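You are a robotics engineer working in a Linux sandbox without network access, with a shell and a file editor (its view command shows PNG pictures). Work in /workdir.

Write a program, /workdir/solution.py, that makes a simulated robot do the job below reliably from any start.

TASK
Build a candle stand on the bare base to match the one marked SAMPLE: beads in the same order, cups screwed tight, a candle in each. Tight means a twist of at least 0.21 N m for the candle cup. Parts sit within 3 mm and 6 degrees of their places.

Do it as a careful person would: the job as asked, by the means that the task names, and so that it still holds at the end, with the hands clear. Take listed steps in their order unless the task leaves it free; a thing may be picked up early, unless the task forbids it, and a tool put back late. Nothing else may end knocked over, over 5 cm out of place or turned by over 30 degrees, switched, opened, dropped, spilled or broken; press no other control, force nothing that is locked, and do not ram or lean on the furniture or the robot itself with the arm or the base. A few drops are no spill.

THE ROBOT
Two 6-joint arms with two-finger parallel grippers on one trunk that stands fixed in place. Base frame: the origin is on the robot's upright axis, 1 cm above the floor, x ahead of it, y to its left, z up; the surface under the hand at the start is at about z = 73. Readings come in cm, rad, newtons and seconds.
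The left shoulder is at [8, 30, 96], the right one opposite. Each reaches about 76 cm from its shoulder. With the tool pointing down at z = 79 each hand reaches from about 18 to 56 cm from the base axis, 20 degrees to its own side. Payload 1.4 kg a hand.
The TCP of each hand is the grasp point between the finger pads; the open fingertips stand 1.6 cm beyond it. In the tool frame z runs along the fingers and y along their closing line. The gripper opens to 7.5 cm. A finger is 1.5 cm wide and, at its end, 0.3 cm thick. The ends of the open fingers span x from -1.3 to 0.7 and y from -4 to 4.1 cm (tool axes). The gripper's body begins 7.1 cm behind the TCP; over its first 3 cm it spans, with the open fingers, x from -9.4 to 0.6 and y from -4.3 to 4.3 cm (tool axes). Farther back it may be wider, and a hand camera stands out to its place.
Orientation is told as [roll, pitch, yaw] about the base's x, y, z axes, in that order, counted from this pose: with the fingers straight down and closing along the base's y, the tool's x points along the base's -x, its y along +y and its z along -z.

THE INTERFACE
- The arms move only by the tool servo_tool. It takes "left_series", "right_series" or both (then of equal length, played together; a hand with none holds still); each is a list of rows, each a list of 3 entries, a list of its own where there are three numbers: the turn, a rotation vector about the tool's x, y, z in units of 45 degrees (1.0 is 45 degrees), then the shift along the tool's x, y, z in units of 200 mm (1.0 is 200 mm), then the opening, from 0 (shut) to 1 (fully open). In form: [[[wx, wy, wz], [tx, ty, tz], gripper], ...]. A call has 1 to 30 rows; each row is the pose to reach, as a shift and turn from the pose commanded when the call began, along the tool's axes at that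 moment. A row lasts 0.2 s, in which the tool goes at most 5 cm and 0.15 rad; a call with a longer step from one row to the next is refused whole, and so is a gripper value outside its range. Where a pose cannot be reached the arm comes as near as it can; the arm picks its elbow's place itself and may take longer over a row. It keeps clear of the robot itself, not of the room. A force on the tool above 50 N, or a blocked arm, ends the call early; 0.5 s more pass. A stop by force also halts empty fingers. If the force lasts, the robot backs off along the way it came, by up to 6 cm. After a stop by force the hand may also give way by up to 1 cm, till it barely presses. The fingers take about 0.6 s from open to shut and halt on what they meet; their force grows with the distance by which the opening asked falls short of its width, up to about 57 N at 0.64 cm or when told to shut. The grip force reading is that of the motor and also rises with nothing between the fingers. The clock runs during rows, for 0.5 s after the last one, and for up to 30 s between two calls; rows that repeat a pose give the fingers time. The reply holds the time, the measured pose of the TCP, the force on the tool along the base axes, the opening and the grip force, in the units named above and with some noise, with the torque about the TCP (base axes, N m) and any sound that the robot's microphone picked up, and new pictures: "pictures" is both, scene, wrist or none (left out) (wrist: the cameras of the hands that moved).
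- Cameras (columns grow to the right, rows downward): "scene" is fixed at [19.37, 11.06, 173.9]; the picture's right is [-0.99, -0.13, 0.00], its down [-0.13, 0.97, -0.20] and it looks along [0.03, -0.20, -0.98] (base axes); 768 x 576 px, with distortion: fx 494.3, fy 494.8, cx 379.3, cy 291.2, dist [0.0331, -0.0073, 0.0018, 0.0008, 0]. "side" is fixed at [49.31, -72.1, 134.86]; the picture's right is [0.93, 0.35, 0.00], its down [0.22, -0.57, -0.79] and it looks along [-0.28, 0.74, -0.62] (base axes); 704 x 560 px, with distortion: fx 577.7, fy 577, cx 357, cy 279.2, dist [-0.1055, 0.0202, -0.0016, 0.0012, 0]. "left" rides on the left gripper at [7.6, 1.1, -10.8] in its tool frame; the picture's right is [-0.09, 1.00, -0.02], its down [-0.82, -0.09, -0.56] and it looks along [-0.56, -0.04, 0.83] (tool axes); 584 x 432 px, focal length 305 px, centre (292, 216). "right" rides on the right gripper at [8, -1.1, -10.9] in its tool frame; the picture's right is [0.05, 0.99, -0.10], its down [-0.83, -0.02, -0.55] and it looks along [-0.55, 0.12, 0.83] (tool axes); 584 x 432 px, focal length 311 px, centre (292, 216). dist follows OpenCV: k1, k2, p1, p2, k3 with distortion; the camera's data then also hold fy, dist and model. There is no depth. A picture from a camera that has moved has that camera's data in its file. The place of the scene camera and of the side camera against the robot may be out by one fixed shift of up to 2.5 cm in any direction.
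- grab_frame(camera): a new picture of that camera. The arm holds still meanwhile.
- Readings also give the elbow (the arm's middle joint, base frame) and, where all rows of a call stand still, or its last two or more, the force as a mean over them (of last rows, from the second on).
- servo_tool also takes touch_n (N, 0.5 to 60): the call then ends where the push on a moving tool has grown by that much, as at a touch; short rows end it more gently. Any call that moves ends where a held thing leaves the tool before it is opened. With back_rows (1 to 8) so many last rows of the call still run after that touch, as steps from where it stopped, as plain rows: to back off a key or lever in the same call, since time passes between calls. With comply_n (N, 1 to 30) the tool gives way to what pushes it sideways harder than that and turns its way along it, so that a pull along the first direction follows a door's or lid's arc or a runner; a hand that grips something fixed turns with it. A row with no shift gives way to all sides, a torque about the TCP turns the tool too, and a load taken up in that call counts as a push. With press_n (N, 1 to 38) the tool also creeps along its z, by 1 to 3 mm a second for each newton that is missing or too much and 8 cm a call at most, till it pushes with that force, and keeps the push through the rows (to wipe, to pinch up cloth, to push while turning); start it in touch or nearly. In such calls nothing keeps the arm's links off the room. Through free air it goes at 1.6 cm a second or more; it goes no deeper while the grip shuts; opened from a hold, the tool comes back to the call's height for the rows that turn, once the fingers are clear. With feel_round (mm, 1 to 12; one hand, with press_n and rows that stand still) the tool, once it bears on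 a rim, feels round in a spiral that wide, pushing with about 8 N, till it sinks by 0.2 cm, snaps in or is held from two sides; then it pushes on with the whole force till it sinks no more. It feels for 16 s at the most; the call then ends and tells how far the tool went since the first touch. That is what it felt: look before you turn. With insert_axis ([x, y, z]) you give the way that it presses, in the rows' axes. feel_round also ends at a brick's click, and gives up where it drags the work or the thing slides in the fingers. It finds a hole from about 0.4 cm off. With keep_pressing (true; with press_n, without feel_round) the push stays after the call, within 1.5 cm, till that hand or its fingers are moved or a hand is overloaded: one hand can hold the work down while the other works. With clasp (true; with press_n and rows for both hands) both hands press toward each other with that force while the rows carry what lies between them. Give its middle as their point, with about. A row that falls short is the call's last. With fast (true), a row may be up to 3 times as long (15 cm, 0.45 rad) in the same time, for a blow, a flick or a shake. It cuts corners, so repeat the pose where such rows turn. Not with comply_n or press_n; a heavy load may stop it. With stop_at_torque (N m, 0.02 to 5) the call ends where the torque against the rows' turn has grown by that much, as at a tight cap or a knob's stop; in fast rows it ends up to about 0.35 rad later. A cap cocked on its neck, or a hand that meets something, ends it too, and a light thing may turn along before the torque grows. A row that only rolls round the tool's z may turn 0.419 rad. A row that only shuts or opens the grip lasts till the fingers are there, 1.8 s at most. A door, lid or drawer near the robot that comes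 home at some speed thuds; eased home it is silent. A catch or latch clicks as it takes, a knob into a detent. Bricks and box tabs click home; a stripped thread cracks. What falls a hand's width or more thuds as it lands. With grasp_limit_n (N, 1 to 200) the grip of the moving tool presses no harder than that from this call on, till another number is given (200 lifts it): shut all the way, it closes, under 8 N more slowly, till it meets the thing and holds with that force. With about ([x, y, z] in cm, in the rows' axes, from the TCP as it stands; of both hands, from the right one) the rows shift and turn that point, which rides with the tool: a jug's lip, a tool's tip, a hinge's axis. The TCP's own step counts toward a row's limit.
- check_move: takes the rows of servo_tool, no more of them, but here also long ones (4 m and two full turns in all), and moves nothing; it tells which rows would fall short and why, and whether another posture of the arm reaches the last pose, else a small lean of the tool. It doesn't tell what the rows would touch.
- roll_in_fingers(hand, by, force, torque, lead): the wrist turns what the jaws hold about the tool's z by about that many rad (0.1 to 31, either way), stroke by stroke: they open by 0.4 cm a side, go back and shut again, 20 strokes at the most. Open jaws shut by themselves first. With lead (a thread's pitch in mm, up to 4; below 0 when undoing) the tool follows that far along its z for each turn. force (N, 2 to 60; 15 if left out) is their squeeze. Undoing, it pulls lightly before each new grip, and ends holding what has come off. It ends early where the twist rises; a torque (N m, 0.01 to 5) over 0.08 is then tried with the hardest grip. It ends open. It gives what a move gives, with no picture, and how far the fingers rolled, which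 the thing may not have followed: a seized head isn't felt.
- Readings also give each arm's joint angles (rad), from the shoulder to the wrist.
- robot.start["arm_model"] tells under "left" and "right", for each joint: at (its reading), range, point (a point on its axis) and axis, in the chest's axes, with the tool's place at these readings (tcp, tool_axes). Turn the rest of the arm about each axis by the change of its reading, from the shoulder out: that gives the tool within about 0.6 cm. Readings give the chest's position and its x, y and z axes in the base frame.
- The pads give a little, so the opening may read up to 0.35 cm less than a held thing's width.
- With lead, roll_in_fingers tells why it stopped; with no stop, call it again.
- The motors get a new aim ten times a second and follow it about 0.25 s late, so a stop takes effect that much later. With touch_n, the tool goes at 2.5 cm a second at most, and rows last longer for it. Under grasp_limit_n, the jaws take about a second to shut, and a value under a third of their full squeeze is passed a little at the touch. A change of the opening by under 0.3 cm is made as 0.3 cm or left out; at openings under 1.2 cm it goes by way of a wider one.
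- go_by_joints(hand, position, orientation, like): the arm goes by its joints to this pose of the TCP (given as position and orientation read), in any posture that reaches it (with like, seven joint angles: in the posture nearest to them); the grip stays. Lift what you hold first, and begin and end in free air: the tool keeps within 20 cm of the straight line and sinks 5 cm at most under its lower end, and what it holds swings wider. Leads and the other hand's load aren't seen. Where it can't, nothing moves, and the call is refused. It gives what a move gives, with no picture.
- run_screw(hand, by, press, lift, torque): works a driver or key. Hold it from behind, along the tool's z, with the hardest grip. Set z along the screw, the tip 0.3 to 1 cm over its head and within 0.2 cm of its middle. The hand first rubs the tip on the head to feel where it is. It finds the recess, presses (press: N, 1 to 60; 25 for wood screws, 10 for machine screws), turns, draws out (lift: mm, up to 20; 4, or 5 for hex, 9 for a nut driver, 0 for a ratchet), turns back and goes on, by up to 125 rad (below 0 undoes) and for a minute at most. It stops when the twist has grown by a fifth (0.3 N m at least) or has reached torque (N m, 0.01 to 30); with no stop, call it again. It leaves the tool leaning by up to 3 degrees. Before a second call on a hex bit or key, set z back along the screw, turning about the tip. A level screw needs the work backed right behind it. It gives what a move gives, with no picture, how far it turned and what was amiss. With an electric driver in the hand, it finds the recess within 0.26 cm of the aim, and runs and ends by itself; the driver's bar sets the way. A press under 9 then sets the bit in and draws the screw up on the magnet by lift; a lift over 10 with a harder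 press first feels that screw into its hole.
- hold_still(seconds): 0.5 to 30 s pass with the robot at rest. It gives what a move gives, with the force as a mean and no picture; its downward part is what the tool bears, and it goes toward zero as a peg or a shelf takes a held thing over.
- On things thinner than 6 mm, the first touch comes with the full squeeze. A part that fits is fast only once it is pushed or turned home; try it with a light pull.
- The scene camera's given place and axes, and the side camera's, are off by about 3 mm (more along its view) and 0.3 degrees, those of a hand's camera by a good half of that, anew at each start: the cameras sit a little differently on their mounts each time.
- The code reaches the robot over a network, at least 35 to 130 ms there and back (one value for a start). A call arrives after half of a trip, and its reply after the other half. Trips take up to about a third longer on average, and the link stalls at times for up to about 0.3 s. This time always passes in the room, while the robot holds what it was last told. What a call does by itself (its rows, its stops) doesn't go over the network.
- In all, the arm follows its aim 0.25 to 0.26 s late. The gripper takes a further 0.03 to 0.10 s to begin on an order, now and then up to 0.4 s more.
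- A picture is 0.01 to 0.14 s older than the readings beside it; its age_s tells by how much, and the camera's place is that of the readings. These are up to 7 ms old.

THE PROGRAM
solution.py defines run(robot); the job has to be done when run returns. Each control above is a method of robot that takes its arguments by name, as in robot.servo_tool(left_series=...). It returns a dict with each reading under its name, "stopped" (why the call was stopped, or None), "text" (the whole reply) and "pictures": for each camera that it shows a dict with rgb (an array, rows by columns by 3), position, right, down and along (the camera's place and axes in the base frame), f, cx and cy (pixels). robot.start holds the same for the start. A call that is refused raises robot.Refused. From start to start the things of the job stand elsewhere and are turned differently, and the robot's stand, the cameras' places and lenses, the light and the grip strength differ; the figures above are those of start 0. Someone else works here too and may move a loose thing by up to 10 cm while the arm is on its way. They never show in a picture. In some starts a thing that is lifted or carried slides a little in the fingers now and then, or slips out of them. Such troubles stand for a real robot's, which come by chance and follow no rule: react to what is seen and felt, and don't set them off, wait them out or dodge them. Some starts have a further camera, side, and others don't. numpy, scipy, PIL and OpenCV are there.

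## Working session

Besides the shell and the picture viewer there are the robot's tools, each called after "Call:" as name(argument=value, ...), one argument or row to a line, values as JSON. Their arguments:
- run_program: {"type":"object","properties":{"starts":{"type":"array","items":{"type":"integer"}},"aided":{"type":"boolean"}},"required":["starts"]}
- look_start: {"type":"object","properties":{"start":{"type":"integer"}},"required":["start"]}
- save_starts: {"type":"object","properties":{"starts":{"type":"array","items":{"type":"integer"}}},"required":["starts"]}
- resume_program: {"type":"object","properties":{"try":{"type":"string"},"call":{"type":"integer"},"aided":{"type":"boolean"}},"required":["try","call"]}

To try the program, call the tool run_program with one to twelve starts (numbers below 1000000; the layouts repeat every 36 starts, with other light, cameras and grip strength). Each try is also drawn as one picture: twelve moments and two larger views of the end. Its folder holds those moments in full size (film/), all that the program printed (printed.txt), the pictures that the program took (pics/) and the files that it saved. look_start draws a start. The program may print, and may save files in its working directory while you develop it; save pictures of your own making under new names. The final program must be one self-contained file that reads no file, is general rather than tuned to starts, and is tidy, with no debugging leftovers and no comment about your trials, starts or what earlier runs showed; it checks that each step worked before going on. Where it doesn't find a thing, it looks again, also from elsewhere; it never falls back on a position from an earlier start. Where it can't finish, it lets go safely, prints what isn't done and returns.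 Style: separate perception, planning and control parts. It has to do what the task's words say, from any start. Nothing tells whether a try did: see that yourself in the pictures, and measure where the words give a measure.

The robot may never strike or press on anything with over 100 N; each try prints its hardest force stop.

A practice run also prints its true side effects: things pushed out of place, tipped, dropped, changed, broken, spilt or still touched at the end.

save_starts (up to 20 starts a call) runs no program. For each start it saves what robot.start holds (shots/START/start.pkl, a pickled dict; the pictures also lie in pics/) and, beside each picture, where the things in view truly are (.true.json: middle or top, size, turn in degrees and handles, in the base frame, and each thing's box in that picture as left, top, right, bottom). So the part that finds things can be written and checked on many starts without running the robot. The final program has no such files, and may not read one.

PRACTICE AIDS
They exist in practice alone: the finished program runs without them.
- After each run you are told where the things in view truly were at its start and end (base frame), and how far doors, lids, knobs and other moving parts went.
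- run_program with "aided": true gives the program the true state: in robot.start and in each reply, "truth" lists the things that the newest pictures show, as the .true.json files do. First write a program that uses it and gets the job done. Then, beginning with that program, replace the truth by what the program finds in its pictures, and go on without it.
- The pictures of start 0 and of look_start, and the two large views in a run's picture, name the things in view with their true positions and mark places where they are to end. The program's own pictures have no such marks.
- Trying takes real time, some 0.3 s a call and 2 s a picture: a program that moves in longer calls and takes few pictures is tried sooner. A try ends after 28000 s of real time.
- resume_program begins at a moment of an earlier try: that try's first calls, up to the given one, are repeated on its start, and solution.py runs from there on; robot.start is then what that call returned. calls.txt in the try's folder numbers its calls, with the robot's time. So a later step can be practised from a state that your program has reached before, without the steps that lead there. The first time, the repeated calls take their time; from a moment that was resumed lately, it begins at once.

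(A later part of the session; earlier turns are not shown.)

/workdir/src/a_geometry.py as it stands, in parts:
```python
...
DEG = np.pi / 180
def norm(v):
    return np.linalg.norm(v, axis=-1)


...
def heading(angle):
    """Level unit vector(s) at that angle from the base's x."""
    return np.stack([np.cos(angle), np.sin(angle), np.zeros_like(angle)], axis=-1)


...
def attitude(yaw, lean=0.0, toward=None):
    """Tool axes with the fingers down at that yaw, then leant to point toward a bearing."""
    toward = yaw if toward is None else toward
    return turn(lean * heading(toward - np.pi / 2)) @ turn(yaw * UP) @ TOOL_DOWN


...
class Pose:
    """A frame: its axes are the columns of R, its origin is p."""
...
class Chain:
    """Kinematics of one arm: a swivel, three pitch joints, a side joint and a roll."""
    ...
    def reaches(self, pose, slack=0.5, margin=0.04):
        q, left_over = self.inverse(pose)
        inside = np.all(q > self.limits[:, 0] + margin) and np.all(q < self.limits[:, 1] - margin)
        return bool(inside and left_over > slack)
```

```bash
cd /workdir; ls; ls dev src runs; cat src/a_geometry.py; cat dev/lib0.py dev/lib1.py
```

```text
dev
pics
runs
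shots
solution.py
src
start0
view
dev:
__pycache__
cal0.py
fr0.py
lib0.py
lib1.py
mont.py
ov0.py
plan_view.py
pnp0.py
prof.py
summ.py

runs:
003_start0
003_start15
003_start4
004_start0
004_start112
004_start4
004_start40
004_start76
005_start0
005_start112
005_start4
005_start40
006_start0
006_start36
007_start36
008_start36

src:
a_geometry.py
"""Builds a candle stand like the sample: threads the beads, screws on the cups, sets the candles.

The file has four parts: geometry, perception, planning and control. Lengths are in cm and
angles in radians, in the robot's base frame unless a name says otherwise.
"""
import itertools
from dataclasses import dataclass, field

import cv2
import numpy as np
from scipy import ndimage
from scipy.optimize import linear_sum_assignment
from scipy.spatial.transform import Rotation

# ======================================================================================
# Geometry
# ======================================================================================

HANDS = ("left", "right")
UP = np.array([0.0, 0.0, 1.0])
TOOL_DOWN = np.diag([-1.0, 1.0, -1.0])
JOINTS = [0, 1, 3, 4, 5, 6]  # the readings hold an unused third joint
FULL_OPENING = 7.5
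DEG = np.pi / 180


def norm(v):
    return np.linalg.norm(v, axis=-1)


def unit(v):
    v = np.asarray(v, float)
    return v / np.maximum(norm(v), 1e-12)[..., None]


def turn(vector):
    """Rotation matrix of a rotation vector."""
    return cv2.Rodrigues(np.asarray(vector, float))[0]


def turn_vector(matrix):
    return Rotation.from_matrix(matrix).as_rotvec()


def wrap(angle, period=2 * np.pi):
    return (angle + period / 2) % period - period / 2


def heading(angle):
    """Level unit vector(s) at that angle from the base's x."""
    return np.stack([np.cos(angle), np.sin(angle), np.zeros_like(angle)], axis=-1)


def bearing(v):
    return np.arctan2(v[..., 1], v[..., 0])


def angle_about(axis, a, b):
    """Angle that turns a to b about the axis."""
    return np.arctan2(axis @ np.cross(a, b), a @ b - (a @ axis) * (b @ axis))


def attitude(yaw, lean=0.0, toward=None):
    """Tool axes with the fingers down at that yaw, then leant to point toward a bearing."""
    toward = yaw if toward is None else toward
    return turn(lean * heading(toward - np.pi / 2)) @ turn(yaw * UP) @ TOOL_DOWN


@dataclass
class Pose:
    """A frame: its axes are the columns of R, its origin is p."""
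    R: np.ndarray
    p: np.ndarray

    def __matmul__(self, other):
        return Pose(self.R @ other.R, self.R @ other.p + self.p)

    def inverse(self):
        return Pose(self.R.T, -self.R.T @ self.p)

    def to_world(self, points):
        return np.asarray(points) @ self.R.T + self.p

    def to_local(self, points):
        return (np.asarray(points) - self.p) @ self.R

    def shifted(self, shift):
        return Pose(self.R, self.p + shift)

    def toward(self, other, share):
        step = turn(share * turn_vector(other.R @ self.R.T))
        return Pose(step @ self.R, self.p + share * (other.p - self.p))

    def gap(self, other):
        """Distance and angle to another pose."""
        return norm(other.p - self.p), norm(turn_vector(other.R @ self.R.T))


class Chain:
    """Kinematics of one arm: a swivel, three pitch joints, a side joint and a roll."""

    LINK_MASSES = (1.4, 1.0, 0.45, 0.4, 0.6)  # kg, rough: only used to shape the sag

    def __init__(self, model, chest):
        self.at = np.array(model["at"])[JOINTS]
        self.limits = np.array(model["range"])[JOINTS]
        self.axes = unit(np.array(model["axis"])[JOINTS]) @ chest.R.T
        self.points = chest.to_world(np.array(model["point"])[JOINTS])
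        axes = Rotation.from_matrix(np.array(model["tool_axes"]).T).as_matrix()
        self.tool = chest @ Pose(axes, np.array(model["tcp"]))
        self.shoulder = self.points[0]
        self.outward = np.cross(self.axes[1], UP)
        wrist = self.points[5] + self.axes[5] * (self.axes[5] @ (self.points[4] - self.points[5]))
        self.wrist_in_tool = self.tool.to_local(wrist)
        corners = np.array([*self.points[1:4], wrist]) - self.shoulder
        flat = corners @ UP + 1j * (corners @ self.outward)  # the arm's plane as complex numbers
        self.root, self.links = flat[0], np.diff(flat)

    def forward(self, q):
        """The tool's pose, and each joint's axis and a point on it."""
        moved = Pose(np.eye(3), np.zeros(3))
        axes, points = np.empty((6, 3)), np.empty((6, 3))
        for k in range(6):
            axes[k], points[k] = moved.R @ self.axes[k], moved.to_world(self.points[k])
            step = turn(self.axes[k] * (q[k] - self.at[k]))
            moved = moved @ Pose(step, self.points[k] - step @ self.points[k])
        return moved @ self.tool, axes, points

    def gravity_torques(self, q):
        tool, axes, points = self.forward(q)
        centres = np.array([(points[1] + points[2]) / 2, (points[2] + points[3]) / 2,
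                            points[4], points[5], points[5] + 5 * tool.R[:, 2]])
        weights = -0.0981 * np.outer(self.LINK_MASSES, UP)
        moments = np.cross(centres[None] - points[:, None], weights[None])
        return np.triu(np.einsum("jlk,jk->jl", moments, axes), -1).sum(axis=1)

    def inverse(self, pose):
        """Joint angles for a pose with the elbow up, and the reach that is left over."""
        wrist = pose.to_world(self.wrist_in_tool) - self.shoulder
        outward = unit(wrist * [1, 1, 0])
        last = pose.R[:, 2] @ UP + 1j * (pose.R[:, 2] @ outward)
        last *= abs(self.links[2]) / max(abs(last), 1e-9)
        span = wrist @ UP + 1j * (wrist @ outward) - last - self.root
        upper, fore = abs(self.links[0]), abs(self.links[1])
        cosine = (upper ** 2 + abs(span) ** 2 - fore ** 2) / (2 * upper * abs(span))
        first = upper * span / abs(span) * np.exp(-1j * np.arccos(np.clip(cosine, -1, 1)))
        pitches = np.angle(np.array([first, span - first, last]) / self.links)
        swivel = angle_about(self.axes[0], self.outward, outward)
        carried = turn(swivel * self.axes[0]) @ turn(pitches[2] * self.axes[1])
        rest = carried.T @ pose.R @ self.tool.R.T
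        side = angle_about(self.axes[4], self.axes[5], rest @ self.axes[5])
        rest = turn(-side * self.axes[4]) @ rest
        roll = angle_about(self.axes[5], self.axes[4], rest @ self.axes[4])
        change = np.r_[swivel, np.diff(pitches, prepend=0.0), side, roll]
        middle = self.limits.mean(axis=1)
        return middle + wrap(self.at + change - middle), upper + fore - abs(span)

    def reaches(self, pose, slack=0.5, margin=0.04):
        q, left_over = self.inverse(pose)
        inside = np.all(q > self.limits[:, 0] + margin) and np.all(q < self.limits[:, 1] - margin)
        return bool(inside and left_over > slack)
import numpy as np, pickle, time
from scipy.spatial.transform import Rotation as Rot
R0=np.diag([-1.,1,-1])
def rv(v): return Rot.from_rotvec(v).as_matrix()
def logR(R): return Rot.from_matrix(R).as_rotvec()
def ori(o): return Rot.from_euler('xyz',o).as_matrix()@R0
def att(yaw,tilt): return rv([0,0,np.radians(yaw)])@rv([0,-np.radians(tilt),0])@R0
class Bot:
    def __init__(s,robot):
        s.r=robot; s.last=robot.start; s.log=[]
        s.cmd={h:(ori(s.last[h+'_orientation']),np.array(s.last[h+'_position'],float)) for h in('left','right')}
        s.g={h:min(1,s.last[h+'_grip_width']/7.5) for h in s.cmd}
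        s.rec('start',s.last)
    def rec(s,tag,rep):
        s.last={**s.last,**rep}
        s.log.append((tag,{h:(c[0].copy(),c[1].copy()) for h,c in s.cmd.items()},rep))
        return rep
    def pose(s,h): return ori(s.last[h+'_orientation']),np.array(s.last[h+'_position'],float)
    def move(s,h,R=None,p=None,g=None,step=3.5,hold=0,tag='move',**kw):
        Rc,pc=s.cmd[h]
        R=Rc if R is None else R; p=pc if p is None else np.array(p,float)
        if g is not None: s.g[h]=g
        w=logR(Rc.T@R); d=Rc.T@(p-pc)
        n=int(max(1,np.ceil(np.linalg.norm(w)/0.13),np.ceil(np.linalg.norm(d)/step)))
        rows=[[list(w*min(1,k/n)/(np.pi/4)),list(d*min(1,k/n)/20),s.g[h]] for k in range(1,n+1+hold)]
        t=time.time()
        rep=s.r.servo_tool(**{h+'_series':rows},**kw)
        s.cmd[h]=(R,p)
        s.rec(tag,rep)
        Rm,pm=s.pose(h)
        print(tag,h,'t=%.1f real %.1f'%(rep['t'],time.time()-t),'err',np.round(pm-p,2),np.round(np.degrees(logR(Rm@R.T)),1),'F',rep[h+'_force'],rep[h+'_wrist_torque'],'w',rep[h+'_grip_width'],rep[h+'_grip_force'],rep['stopped'])
        return rep
    def save(s): pickle.dump(s.log,open('log.pkl','wb'))
import sys,os; sys.path.insert(0,'/workdir/dev')
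import builtins
_f=None
def P(*a):
    global _f
    if _f is None: _f=open('out.txt','w')
    builtins.print(*a,file=_f,flush=True)
import lib0; lib0.print=P
from lib0 import *
from pnp0 import cam,proj,holes,least_squares
def startno(): return int(os.getcwd().split('start')[-1].split('_')[0])
class Bot1(Bot):
    def move(s,h,R=None,p=None,**kw):
        rep=super().move(h,R,p,**kw)
        if rep['stopped'] or 'press_n' in kw:
            P('TEXT',[l for l in rep['text'].split('\n') if not l.startswith(('left_','right_','chest'))]); s.cmd[h]=s.pose(h)
        return rep
    def rel(s,h,d,**kw): return s.move(h,None,s.cmd[h][1]+np.array(d,float),**kw)
    def truth(s):
        return s.rec('scene',s.r.grab_frame(camera='scene'))['truth']
    def near(s,name,xy,fresh=True):
        T=s.truth() if fresh else s.last['truth']
        return min((t for t in T if name in t['name']),key=lambda t:np.linalg.norm(np.array(t['centre'][:len(xy)])-xy))
    def err(s,h):
        rep=s.rec('pic',s.r.grab_frame(camera=h)); p=rep['pictures'][h]; T=s.truth()
        B=np.array([[*t['centre'][:2],t['foot_top_z'][1]] for t in T if 'bead' in t['name']])
        B=B[B[:,2]<B[:,2].min()+.3]
        H=holes(p,B[0,2]); R,c=cam(p); tcp=s.pose(h)[1]
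        D=np.linalg.norm(H[:,None]-B[None],axis=2); ok=D.min(1)<2.2; X=B[D.argmin(1)][ok]; uv=proj(p,R,c,H[ok])
        f=lambda x:np.r_[(proj(p,rv(x[:3])@R,rv(x[:3])@(c-tcp)+tcp+x[3:],X)-uv).ravel()*2,x[:3]/.03,x[3:]/.4]
        x=least_squares(f,np.zeros(6)).x; P('err',ok.sum(),np.degrees(x[:3]),x[3:]); return rv(x[:3]),x[3:]
    def save(s):
        for _,_,r in s.log:
            r['pictures']={k:v for k,v in r['pictures'].items() if k in('left','right')}
        super().save()
def show(t): P('  TRUE',t['name'],t['centre'],'yaw',t['yaw'],'tilt',t['tilt'],t['foot_top_z'],{k:v for k,v in t.items() if k not in('name','centre','yaw','tilt','foot_top_z','size')}); return t
def pick(b,h,name,xy,R,e,dz,force=20,g=.7):
    t=b.near(name,xy); c=np.array(t['centre'])
    b.move(h,R,c-e+[0,0,15],g=g)
    b.move(h,R,c-e+[0,0,5+dz],pictures='wrist',hold=1)
    b.move(h,R,c-e+[0,0,dz],step=1.5,pictures='wrist',hold=1)
    b.move(h,g=0,grasp_limit_n=force,pictures='wrist')
    show(b.near(name,c))
    b.rel(h,[0,0,15],pictures='wrist')
def held(b,h,name):
    T=b.truth()+b.rec('pic',b.r.grab_frame(camera=h))['truth']
    return show(min((t for t in T if name in t['name']),key=lambda t:np.linalg.norm(np.array(t['centre'])-b.pose(h)[1])))
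def align(b,h,name,goal,n=3):
    for i in range(n):
        d=goal-np.array(held(b,h,name)['centre'])
        if np.linalg.norm(d[:2])<.06 and abs(d[2])<.25: break
        b.rel(h,d,tag='align')
    else: held(b,h,name)
def text(rep): P('TEXT',[l for l in rep['text'].split('\n') if not l.startswith(('left_','right_','chest'))])
```

```bash
cd /workdir; cat dev/pnp0.py dev/cal0.py dev/mont.py; cat solution.py
```

```text
import pickle,sys,numpy as np,cv2
sys.path.insert(0,'dev')
from lib0 import *
from mont import mont
from scipy.optimize import least_squares
from scipy import ndimage as ni
np.set_printoptions(suppress=True,precision=2,linewidth=200)
def cam(p): return np.array([p['right'],p['down'],p['along']]).T,np.array(p['position'])
def proj(p,R,c,X):
    q=(np.atleast_2d(X)-c)@R
    return q[:,:2]/q[:,2:]*p['f']+[p['cx']-.5,p['cy']-.5]
def holes(p,z):
    R,c=cam(p); res=0.08
    xs=np.arange(c[0]-40,c[0]+40,res);ys=np.arange(c[1]-40,c[1]+40,res)
    X,Y=np.meshgrid(xs,ys);P=np.stack([X.ravel(),Y.ravel(),X.ravel()*0+z],1)
    uv=proj(p,R,c,P); uv[((P-c)@R)[:,2]<1]=-99
    uv=uv.reshape(*X.shape,2).astype(np.float32)
    g=np.log(p['rgb'].astype(np.float32).max(2)+10)
    im=cv2.remap(g,uv[...,0],uv[...,1],cv2.INTER_LINEAR,borderValue=0)
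    a=cv2.GaussianBlur(im,(0,0),1.5)
    ring=np.min([ni.shift(a,(9*np.sin(t),9*np.cos(t)),order=0) for t in np.arange(12)*np.pi/6],0)
    s=ring-cv2.GaussianBlur(im,(0,0),2.2)
    pk=np.argwhere((s==ni.maximum_filter(s,15))&(s>0.5))
    out=[]
    for i,j in pk:
        w=np.exp(im[i-9:i+10,j-9:j+10])
        if w.shape!=(19,19): continue
        yy,xx=np.mgrid[-9:10,-9:10]
        th=(np.exp(ring[i,j])+w[9,9])/2
        m=np.clip((th-w)/(0.3*th)+.5,0,1)*(np.hypot(xx,yy)<8.5)
        out.append([xs[j]+res*(m*xx).sum()/m.sum(),ys[i]+res*(m*yy).sum()/m.sum(),z])
    return np.array(out).reshape(-1,3)
if __name__=='__main__':
  for run in sys.argv[1:]:
    log=pickle.load(open(run+'/log.pkl','rb')); T=log[0][2]['truth']
    B=np.array([[*t['centre'][:2],t['foot_top_z'][1]] for t in T if 'bead' in t['name']])
    obs=[]
    for tag,cmd,rep in log:
        for h,p in rep['pictures'].items():
            if h not in('left','right') or h+'_position' not in rep: continue
            H=holes(p,B[0,2]); R,c=cam(p)
            if not len(H): continue
            uv=proj(p,R,c,H); pb=proj(p,R,c,B)
            best=None
            for i in range(len(uv)):
                for j in range(len(pb)):
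                    d=uv[i]-pb[j]
                    if np.linalg.norm(d)>60: continue
                    D=np.linalg.norm(uv[:,None]-d-pb[None],axis=2)
                    sc=np.exp(-(D.min(1)/20)**2).sum()-np.linalg.norm(d)/200
                    if best is None or sc>best[0]: best=(sc,D)
            if best is None: continue
            D=best[1]; ok=D.min(1)<28; X=B[D.argmin(1)][ok]; uv=uv[ok]
            tcp=np.array(rep[h+'_position']);Rt=ori(rep[h+'_orientation'])
            obs.append((h,rep[h+'_joint angles'],Rt,tcp,{k:v for k,v in p.items() if k!='rgb'},X,uv))
            if ok.sum()<4: continue
            f=lambda x:(proj(p,rv(x[:3])@R,rv(x[:3])@(c-tcp)+tcp+x[3:],X)-uv).ravel()
            r=least_squares(f,np.zeros(6))
            print(run[-8:],h,np.array(rep[h+'_joint angles'])[[0,1,3,4,5,6]],ok.sum(),'rot',np.degrees(r.x[:3]),'tool',np.degrees(Rt.T@r.x[:3]),'dp',r.x[3:],'rms %.2f'%np.sqrt(np.mean(r.fun**2)))
    pickle.dump((log[0][2]['arm_model'],obs),open(run+'/obs.pkl','wb'))
import sys; sys.path.insert(0,'dev')
from pnp0 import *
J=[0,1,3,4,5,6]
def fk(m,q):
    R=np.eye(3);t=np.array([0,0,96.]);ax=[];pt=[]
    for k,j in enumerate(J):
        a=np.array(m['axis'][j]);a/=np.linalg.norm(a);p=np.array(m['point'][j])
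        ax.append(R@a);pt.append(R@p+t)
        Q=cv2.Rodrigues(a*(q[k]-m['at'][j]))[0]
        t=t+R@(p-Q@p);R=R@Q
    return R@np.array(m['tool_axes']).T,R@np.array(m['tcp'])+t,np.array(ax),np.array(pt)
if __name__=='__main__':
  for run in sys.argv[1:]:
    M,obs=pickle.load(open(run+'/obs.pkl','rb')); m=M['left']
    obs=[o for o in obs if o[0]=='left']
    log=pickle.load(open(run+'/log.pkl','rb'))
    fine=[(c,r) for t,c,r in log if t=='fine']
    if run.endswith('4'):
        print('fine: cmd, read, true')
        p0=fine[0][0]['left'][1]
        for (c,r),o in list(zip(fine,obs[2:]))[::2]:
            h,q,Rt,tcp,p,X,uv=o;R,cc=cam(p)
            x=least_squares(lambda x:(proj(p,rv(x[:3])@R,rv(x[:3])@(cc-tcp)+tcp+x[3:],X)-uv).ravel(),np.zeros(6)).x
            print(c['left'][1]-p0,np.array(r['left_position'])-p0,x[3:],np.degrees(x[:3]),len(X))
    obs=[o for o in obs[44:] if len(o[5])>=3]
    D=[]
    for h,q,Rt,tcp,p,X,uv in obs:
        Rf,pf,ax,pt=fk(m,np.array(q)[J])
        Jm=np.vstack([ax.T,np.cross(ax,tcp-pt).T])
        coms=[(1,(pt[1]+pt[2])/2,1.4),(2,(pt[2]+pt[3])/2,1.0),(3,pt[4],.45),(4,pt[5],.4),(5,pt[5]+Rf[:,2]*5,.6)]
        tau=np.array([sum(np.cross(c-pt[k],[0,0,-9.81*ms])@ax[k]/100 for l,c,ms in coms if l>=k) for k in range(6)])
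        D.append((Jm,tau,pf-tcp,np.degrees(logR(Rf@Rt.T))))
    print(run,'fk-read',np.mean([d[2] for d in D],0),np.std([d[2] for d in D],0),np.std([d[3] for d in D],0))
    def res(x,use):
        out=[]
        for (h,q,Rt,tcp,p,X,uv),(Jm,tau,_,_) in zip(obs,D):
            R,c=cam(p)
            e=Jm@(x[:6]*use[0]+x[6:12]*tau*use[1]+use[4]*x[24:30]*np.tanh(tau/.05))
            e=e+use[2]*np.r_[Rt@x[12:15],Rt@x[15:18]]+use[3]*np.r_[x[18:21],x[21:24]+np.cross(x[18:21],tcp-[6,30,92])]
            E=cv2.Rodrigues(e[:3])[0]
            out.append((proj(p,E@R,E@(c-tcp)+tcp+e[3:],X)-uv).ravel())
        return np.r_[np.concatenate(out),x*1e-1]
    for use in [(1,0,0,0,0),(0,0,1,0,0),(1,0,1,0,0),(1,1,1,0,0),(1,0,1,1,0),(1,1,1,1,0),(1,1,1,1,1)]:
        r=least_squares(res,np.zeros(30),args=(use,),loss='soft_l1');x=r.x
        print(use,'med %.2f rms %.2f'%(np.median(abs(r.fun)),np.std(r.fun)),'off',np.degrees(x[:6]),'flex',np.degrees(x[6:12]),'tool',np.degrees(x[12:15]),x[15:18],'base',np.degrees(x[18:21]),x[21:24],np.degrees(x[24:]) if use[4] else '')
import sys,cv2,numpy as np
def mont(files,out,cols=3,scale=1.0,labels=None):
    ims=[]
    for i,f in enumerate(files):
        im=cv2.imread(f) if isinstance(f,str) else f
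        if scale!=1: im=cv2.resize(im,None,fx=scale,fy=scale,interpolation=cv2.INTER_AREA if scale<1 else cv2.INTER_CUBIC)
        im=im.copy()
        if labels: cv2.putText(im,str(labels[i]),(5,20),0,0.7,(0,255,255),2)
        ims.append(im)
    h=max(i.shape[0] for i in ims);w=max(i.shape[1] for i in ims)
    rows=(len(ims)+cols-1)//cols
    M=np.zeros((rows*h,cols*w,3),np.uint8)
    for k,im in enumerate(ims):
        r,c=divmod(k,cols);M[r*h:r*h+im.shape[0],c*w:c*w+im.shape[1]]=im
    cv2.imwrite(out,M)
if __name__=='__main__':
    mont(sys.argv[4:],sys.argv[1],int(sys.argv[2]),float(sys.argv[3]),[f.split('/')[-1][:-4] for f in sys.argv[4:]])
import sys; sys.path.insert(0,'/workdir/dev')
from lib1 import *
h='right'
def run(robot):
    b=Bot1(robot)
    try:
        R,p=b.pose(h); z=R[:,2]; p=p-z*.8
        c=p+R@np.array([0,.12,0])
        def at(a,**kw):
            Q=rv(z*a); r=b.move(h,Q@R,c+Q@(p-c),tag='x',**kw)
            cu=min((t for t in r['truth'] if 'cup' in t['name']),key=lambda t:-t['centre'][2]); ba=r['truth'][0]
            Rm,pm=b.pose(h)
            P('cmd %.1f read %.1f'%(np.degrees(a),np.degrees(logR(Rm@R.T)@z)),'cup',cu['yaw'],'base',ba['yaw'],ba['centre'][:2],'T',r[h+'_wrist_torque'],'F',r[h+'_force'],'w',r[h+'_grip_width'],r[h+'_grip_force'],'dp',np.round(pm-p,2),r['stopped'] or '',r.get('sound',''))
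        b.truth(); at(0)
        b.move(h,g=0,grasp_limit_n=45,tag='x'); b.r.grab_frame(camera=h)
        for a in [20,40,50]+list(range(56,116,3))+[108,104]: at(np.radians(a))
        b.move(h,g=.65,tag='x'); at(np.radians(104))
    except Exception:
        import traceback; P(traceback.format_exc())
    finally: b.save()
```

```bash
cd /workdir; ls start0/pics shots/0 shots/0/pics runs/003_start0 runs/003_start0/pics runs/006_start0/pics runs/006_start36/pics; python3 dev/mont.py view/a.png 2 1.0 start0/pics/000_scene.png start0/pics/000_side.png start0/pics/000_left.png start0/pics/000_right.png
```

```text
runs/003_start0:
calls.txt
film
film.png
log.pkl
obs.pkl
pics
printed.txt
solution.py

runs/003_start0/pics:
000_left.json
000_left.png
000_right.json
000_right.png
000_scene.json
000_scene.png
000_side.json
000_side.png
002_left.json
002_left.png
003_left.json
003_left.png
005_left.json
005_left.png
006_left.json
006_left.png
007_left.json
007_left.png
009_left.json
009_left.png
010_left.json
010_left.png
011_left.json
011_left.png
013_left.json
013_left.png
014_left.json
014_left.png
015_left.json
015_left.png
017_left.json
017_left.png
019_right.json
019_right.png
021_right.json
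021_right.png
022_right.json
022_right.png
023_right.json
023_right.png
025_right.json
025_right.png
026_right.json
026_right.png
028_right.json
028_right.png
029_right.json
029_right.png
030_right.json
030_right.png
032_right.json
032_right.png
033_right.json
033_right.png
034_right.json
034_right.png
036_scene.json
036_scene.png

runs/006_start0/pics:
000_left.json
000_left.png
000_right.json
000_right.png
000_scene.json
000_scene.png
000_side.json
000_side.png
003_right.json
003_right.png
004_scene.json
004_scene.png
005_scene.json
005_scene.png
006_scene.json
006_scene.png
008_right.json
008_right.png
009_right.json
009_right.png
010_right.json
010_right.png
012_scene.json
012_scene.png
013_right.json
013_right.png
015_scene.json
015_scene.png
016_right.json
016_right.png
017_scene.json
017_scene.png
018_right.json
018_right.png
020_scene.json
020_scene.png
021_right.json
021_right.png
023_scene.json
023_scene.png
024_right.json
024_right.png
026_scene.json
026_scene.png
027_right.json
027_right.png
029_scene.json
029_scene.png
030_right.json
030_right.png
032_scene.json
032_scene.png
033_right.json
033_right.png
035_scene.json
035_scene.png
036_right.json
036_right.png
038_scene.json
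038_scene.png
039_right.json
039_right.png
041_scene.json
041_scene.png
042_right.json
042_right.png
044_scene.json
044_scene.png
045_right.json
045_right.png
047_scene.json
047_scene.png
048_right.json
048_right.png
050_scene.json
050_scene.png
051_right.json
051_right.png
053_scene.json
053_scene.png
054_right.json
054_right.png
056_scene.json
056_scene.png
057_right.json
057_right.png
059_scene.json
059_scene.png
060_right.json
060_right.png
062_scene.json
062_scene.png
063_right.json
063_right.png
065_scene.json
065_scene.png
066_right.json
066_right.png
068_scene.json
068_scene.png
069_right.json
069_right.png
071_scene.json
071_scene.png
072_right.json
072_right.png
074_scene.json
074_scene.png
075_right.json
075_right.png
077_scene.json
077_scene.png
078_right.json
078_right.png
080_scene.json
080_scene.png
081_right.json
081_right.png
085_scene.json
085_scene.png
086_right.json
086_right.png
087_scene.json
087_scene.png
089_scene.json
089_scene.png
090_right.json
090_right.png
092_scene.json
092_scene.png
093_right.json
093_right.png
094_right.json
094_right.png

runs/006_start36/pics:
000_left.json
000_left.png
000_right.json
000_right.png
000_scene.json
000_scene.png
000_side.json
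000_side.png
003_right.json
003_right.png
004_scene.json
004_scene.png
005_scene.json
005_scene.png
006_scene.json
006_scene.png
008_right.json
008_right.png
009_right.json
009_right.png
011_right.json
011_right.png
012_scene.json
012_scene.png
013_right.json
013_right.png
015_scene.json
015_scene.png
016_right.json
016_right.png
017_scene.json
017_scene.png
018_right.json
018_right.png
020_scene.json
020_scene.png
021_right.json
021_right.png
023_scene.json
023_scene.png
024_right.json
024_right.png
026_scene.json
026_scene.png
027_right.json
027_right.png
029_scene.json
029_scene.png
030_right.json
030_right.png
032_scene.json
032_scene.png
033_right.json
033_right.png
035_scene.json
035_scene.png
036_right.json
036_right.png
038_scene.json
038_scene.png
039_right.json
039_right.png
042_scene.json
042_scene.png
043_right.json
043_right.png
046_scene.json
046_scene.png
047_right.json
047_right.png
050_scene.json
050_scene.png
051_right.json
051_right.png
053_scene.json
053_scene.png
054_right.json
054_right.png
056_scene.json
056_scene.png
057_right.json
057_right.png
059_scene.json
059_scene.png
060_right.json
060_right.png
062_scene.json
062_scene.png
063_right.json
063_right.png
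065_scene.json
065_scene.png
066_right.json
066_right.png

shots/0:
pics
start.pkl

shots/0/pics:
000_left.json
000_left.png
000_left.true.json
000_right.json
000_right.png
000_right.true.json
000_scene.json
000_scene.png
000_scene.true.json
000_side.json
000_side.png
000_side.true.json

start0/pics:
000_left.json
000_left.png
000_right.json
000_right.png
000_scene.json
000_scene.png
000_side.json
000_side.png
```

View /workdir/view/a.png

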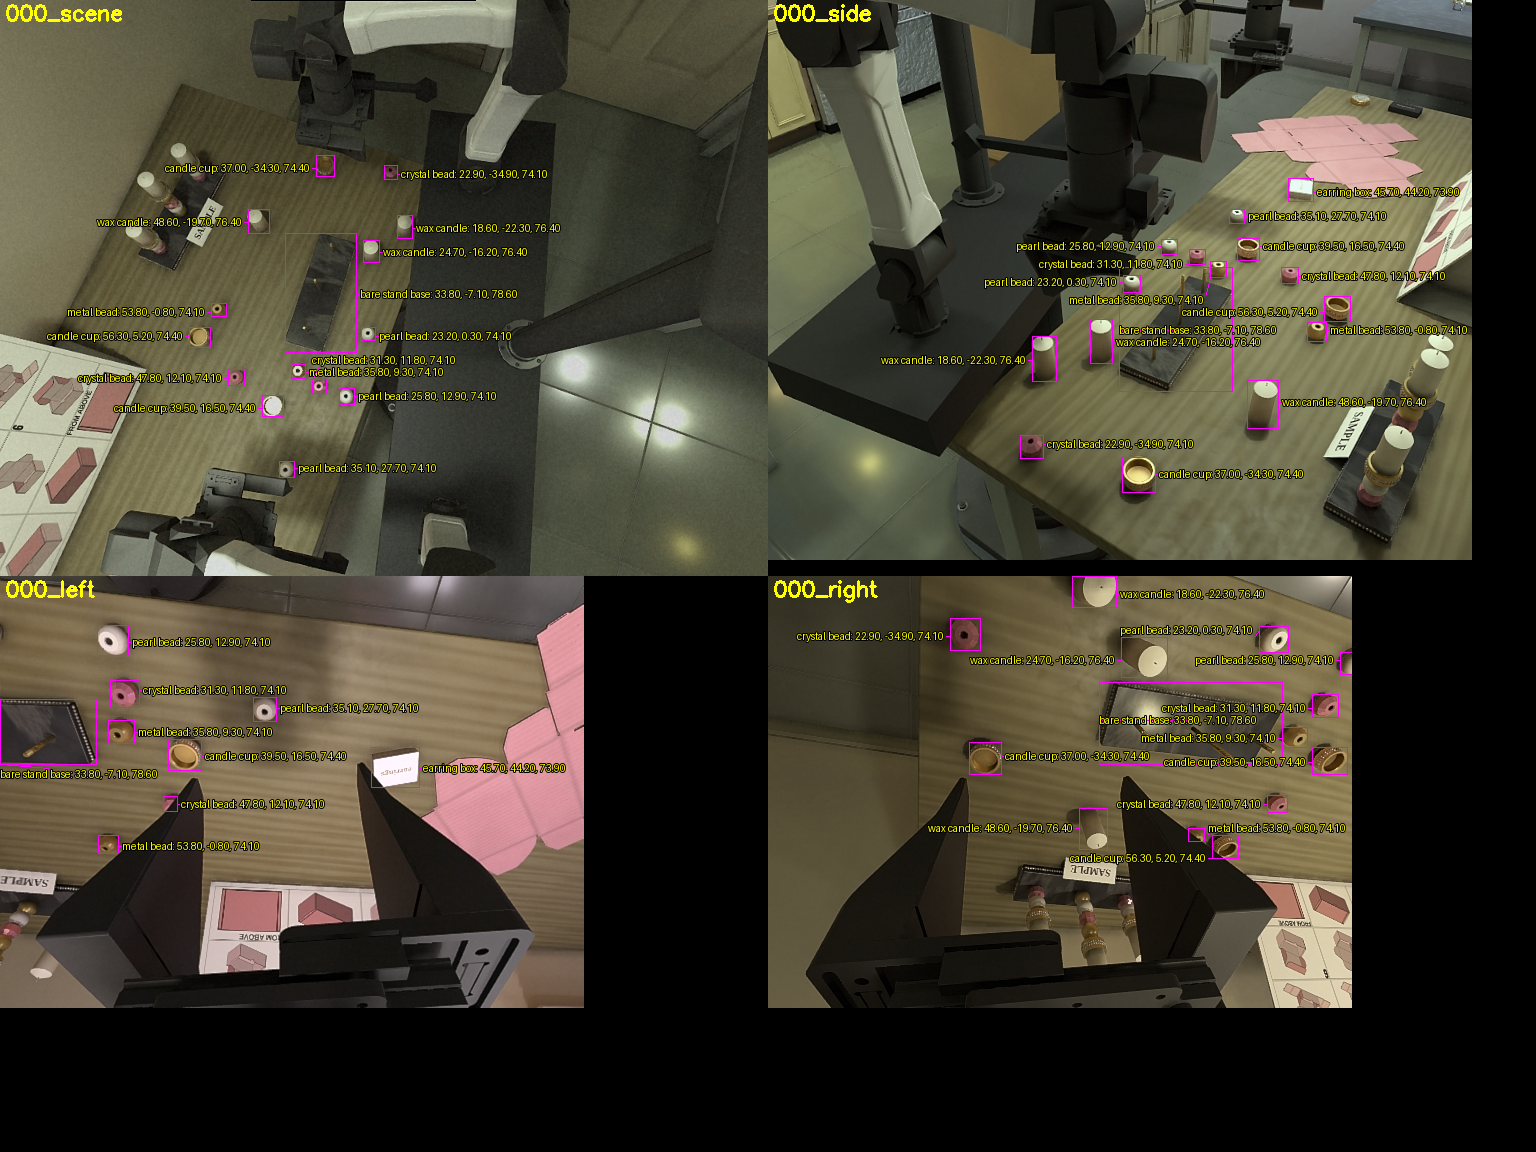

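```bash
cd /workdir; python3 dev/mont.py view/a.png 3 1.0 runs/006_start0/pics/{008,010,016,024,048,081}_right.png runs/006_start36/pics/{011,024,036}_right.png
```

```text
(no output)
```

View /workdir/view/a.png

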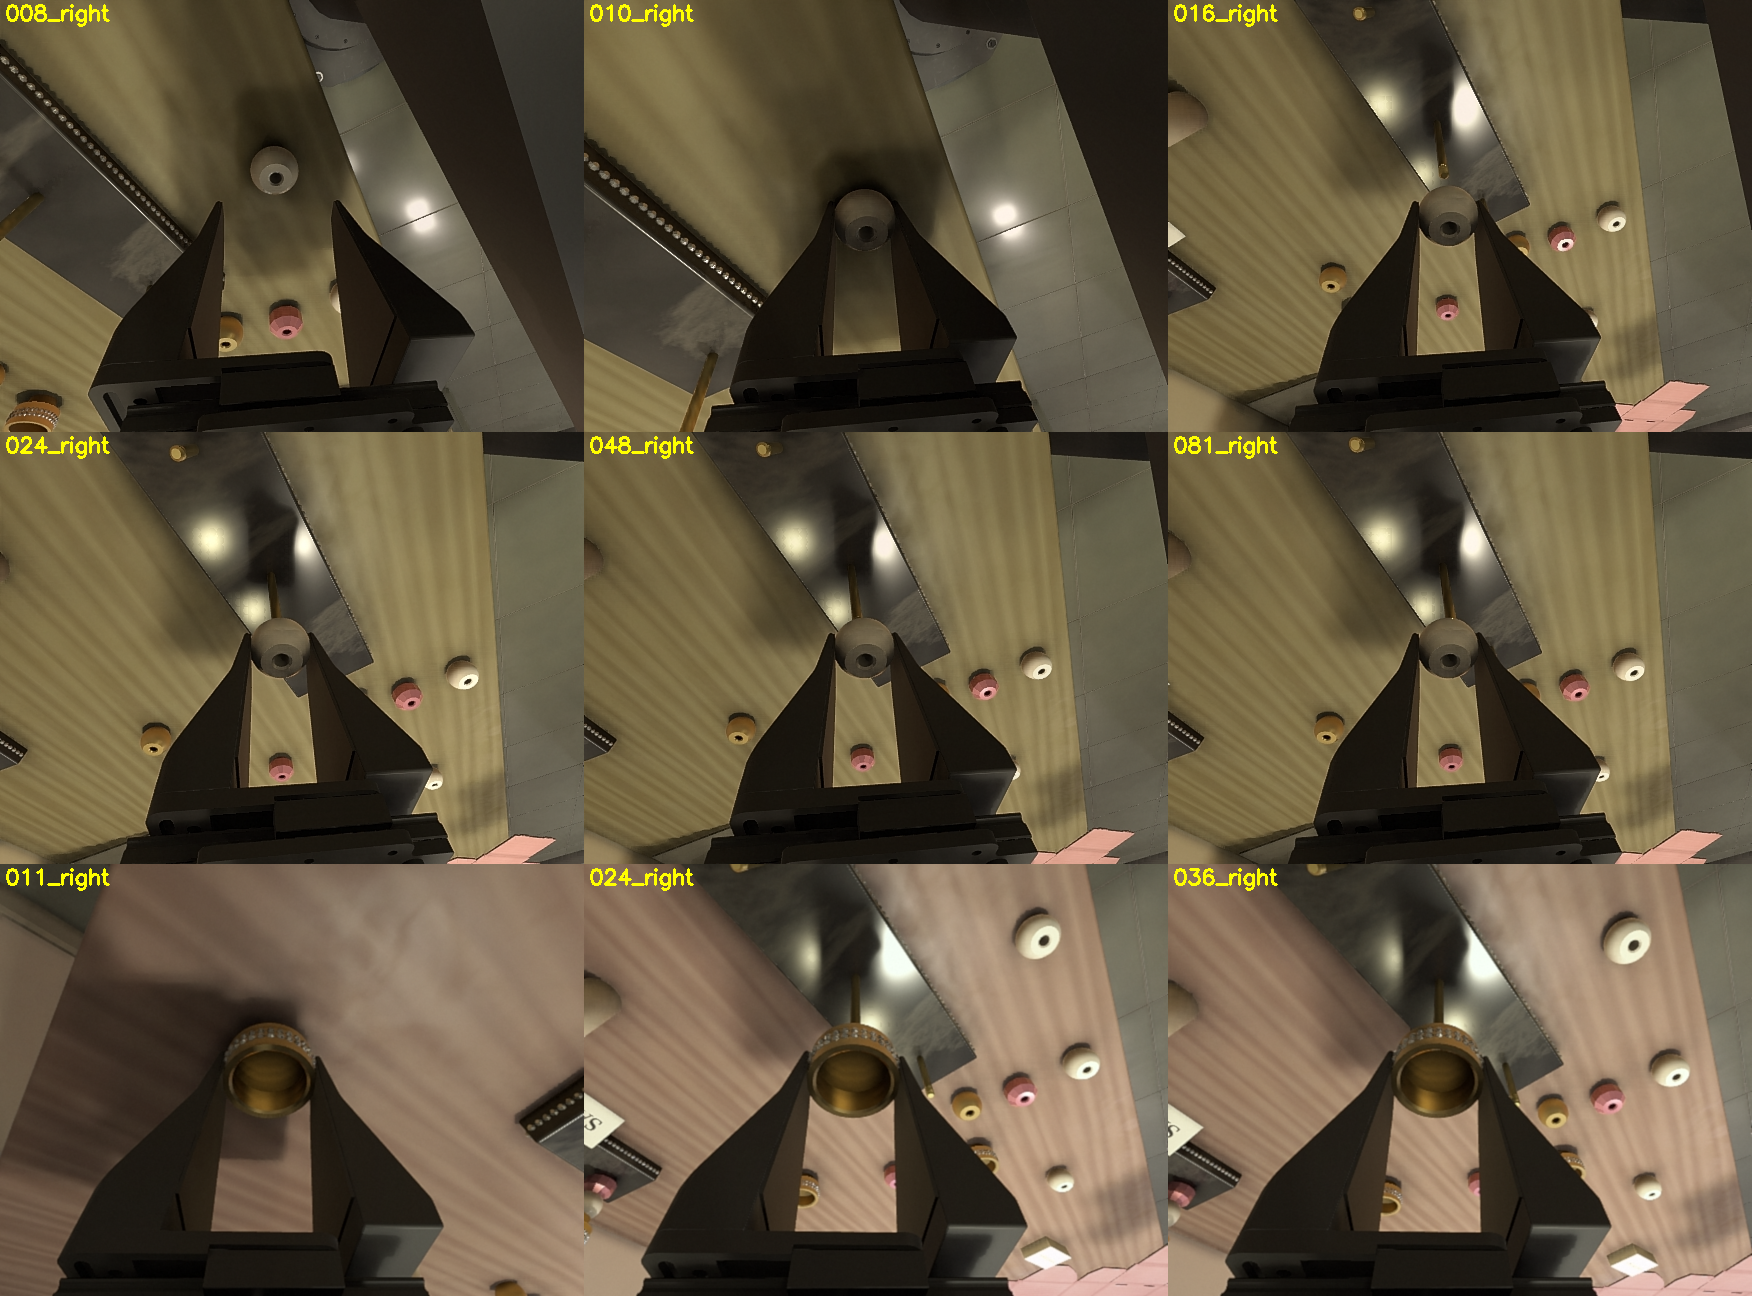

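```bash
cd /workdir; cat > dev/t1.py <<'E'
import sys,pickle,json; sys.path.insert(0,'src')
from a_geometry import *
np.set_printoptions(suppress=True,precision=2,linewidth=200)
s=pickle.load(open('shots/0/start.pkl','rb'))
chest=Pose(np.array(s['chest axes']).T,np.array(s['chest position']))
c=Chain(s['arm_model']['left'],chest)
print(c.limits.T, c.points, c.wrist_in_tool, abs(c.links))
for lean in (0,15,30,45,55):
  for rel in ((0,60,110) if lean==0 else (0,)):
    out=[]
    for z in (76,80,85,90,94,97,100,104):
        ok=[r for r in np.arange(4,80,.5) if c.reaches(Pose(attitude(rel*DEG,lean*DEG,0.),c.shoulder*[1,1,0]+[r,0,z]))]
        out.append('%d:%s-%s'%(z,ok[0],ok[-1]) if ok else '%d:-'%z)
    print(lean,rel,*out)
import glob
def truth(n):
    T={}
    for f in glob.glob(f'shots/{n}/pics/*.true.json'):
        d=json.load(open(f)); d=d if isinstance(d,list) else d.get('things',d)
        for t in d: T[(t['name'],tuple(t['centre']))]=t
    return list(T.values())
print(json.load(open('shots/0/pics/000_left.true.json')).__class__, truth(0)[0])
for n in range(36):
    T=truth(n); b=[t for t in T if 'bare' in t['name']][0]
    u=heading(np.array(b['yaw']*DEG+(np.pi/2 if b['size'][1]>b['size'][0] else 0)))
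    rods=np.array(b['centre'])+np.outer([-8.4,0,8.4],u)
    d=[norm(rods[:,:2]-[6,y]) for y in (30,-30)]
    k=int(d[1].max()<d[0].max())
    print(n,'LR'[k],np.round(np.sort(d[k])).astype(int),end=' | ')
E
python3 dev/t1.py
```

```text
[[-2.58 -1.54  0.03 -1.54  0.03 -2.06]
 [ 3.02  2.06  3.05  1.54  3.11  2.06]] [[  5.98  30.01  91.92]
 [  7.98  30.01  96.01]
 [  9.75  30.02 122.35]
 [ 34.94  30.12 123.66]
 [ 38.91  30.14 116.27]
 [ 34.97  30.11 112.73]] [ -4.4   -0.01 -16.63] [26.4  25.22  7.4 ]
0 0 76:6.5-48.5 80:4.0-48.0 85:4.0-47.0 90:4.0-44.5 94:4.0-41.5 97:6.5-38.5 100:11.5-33.5 104:-
0 60 76:8.0-50.5 80:4.0-50.0 85:4.0-49.0 90:4.0-46.5 94:4.5-43.5 97:8.0-40.5 100:13.0-35.5 104:-
0 110 76:11.5-54.0 80:7.5-53.5 85:4.0-52.5 90:4.0-50.5 94:8.0-47.5 97:11.5-44.0 100:17.0-39.0 104:-
15 0 76:12.5-54.5 80:9.0-54.0 85:4.0-53.0 90:4.0-51.5 94:4.0-49.5 97:5.5-48.0 100:8.0-46.0 104:12.5-41.5
30 0 76:19.5-61.0 80:17.0-60.5 85:7.5-59.5 90:5.0-58.0 94:5.0-56.5 97:5.0-55.0 100:6.0-53.5 104:8.0-50.5
45 0 76:25.5-67.0 80:24.5-66.5 85:19.0-66.0 90:12.0-65.0 94:9.0-63.5 97:9.0-62.0 100:9.0-60.5 104:9.0-58.5
55 0 76:28.5-70.0 80:29.0-70.0 85:26.5-69.5 90:16.5-69.0 94:14.5-67.5 97:12.0-66.5 100:11.5-65.5 104:11.5-63.5
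<class 'dict'> {'name': 'bare stand base', 'centre': [33.8, -7.1, 78.6], 'size': [23.5, 7.8, 11.0], 'yaw': -99.0, 'tilt': 0, 'foot_top_z': [73.0, 84.1], 'box': [0, 123, 96, 188]}
0 R [30 36 43] | 1 L [49 54 59] | 2 L [37 43 50] | 3 L [55 58 62] | 4 R [42 48 55] | 5 R [63 64 67] | 6 L [49 50 53] | 7 L [29 37 45] | 8 L [45 49 53] | 9 L [38 45 53] | 10 R [26 34 42] | 11 R [44 52 60] | 12 L [52 61 69] | 13 R [32 38 45] | 14 L [43 46 50] | 15 L [47 49 52] | 16 R [41 44 48] | 17 L [37 42 48] | 18 L [48 51 56] | 19 R [27 35 43] | 20 R [47 53 59] | 21 R [51 59 67] | 22 L [30 36 42] | 23 L [51 55 60] | 24 L [43 49 56] | 25 R [37 42 48] | 26 L [38 40 43] | 27 L [33 39 46] | 28 R [39 43 49] | 29 L [35 41 47] | 30 R [32 40 48] | 31 R [41 46 51] | 32 L [36 38 43] | 33 L [43 48 53] | 34 L [42 43 45] | 35 L [48 51 54] | 
```

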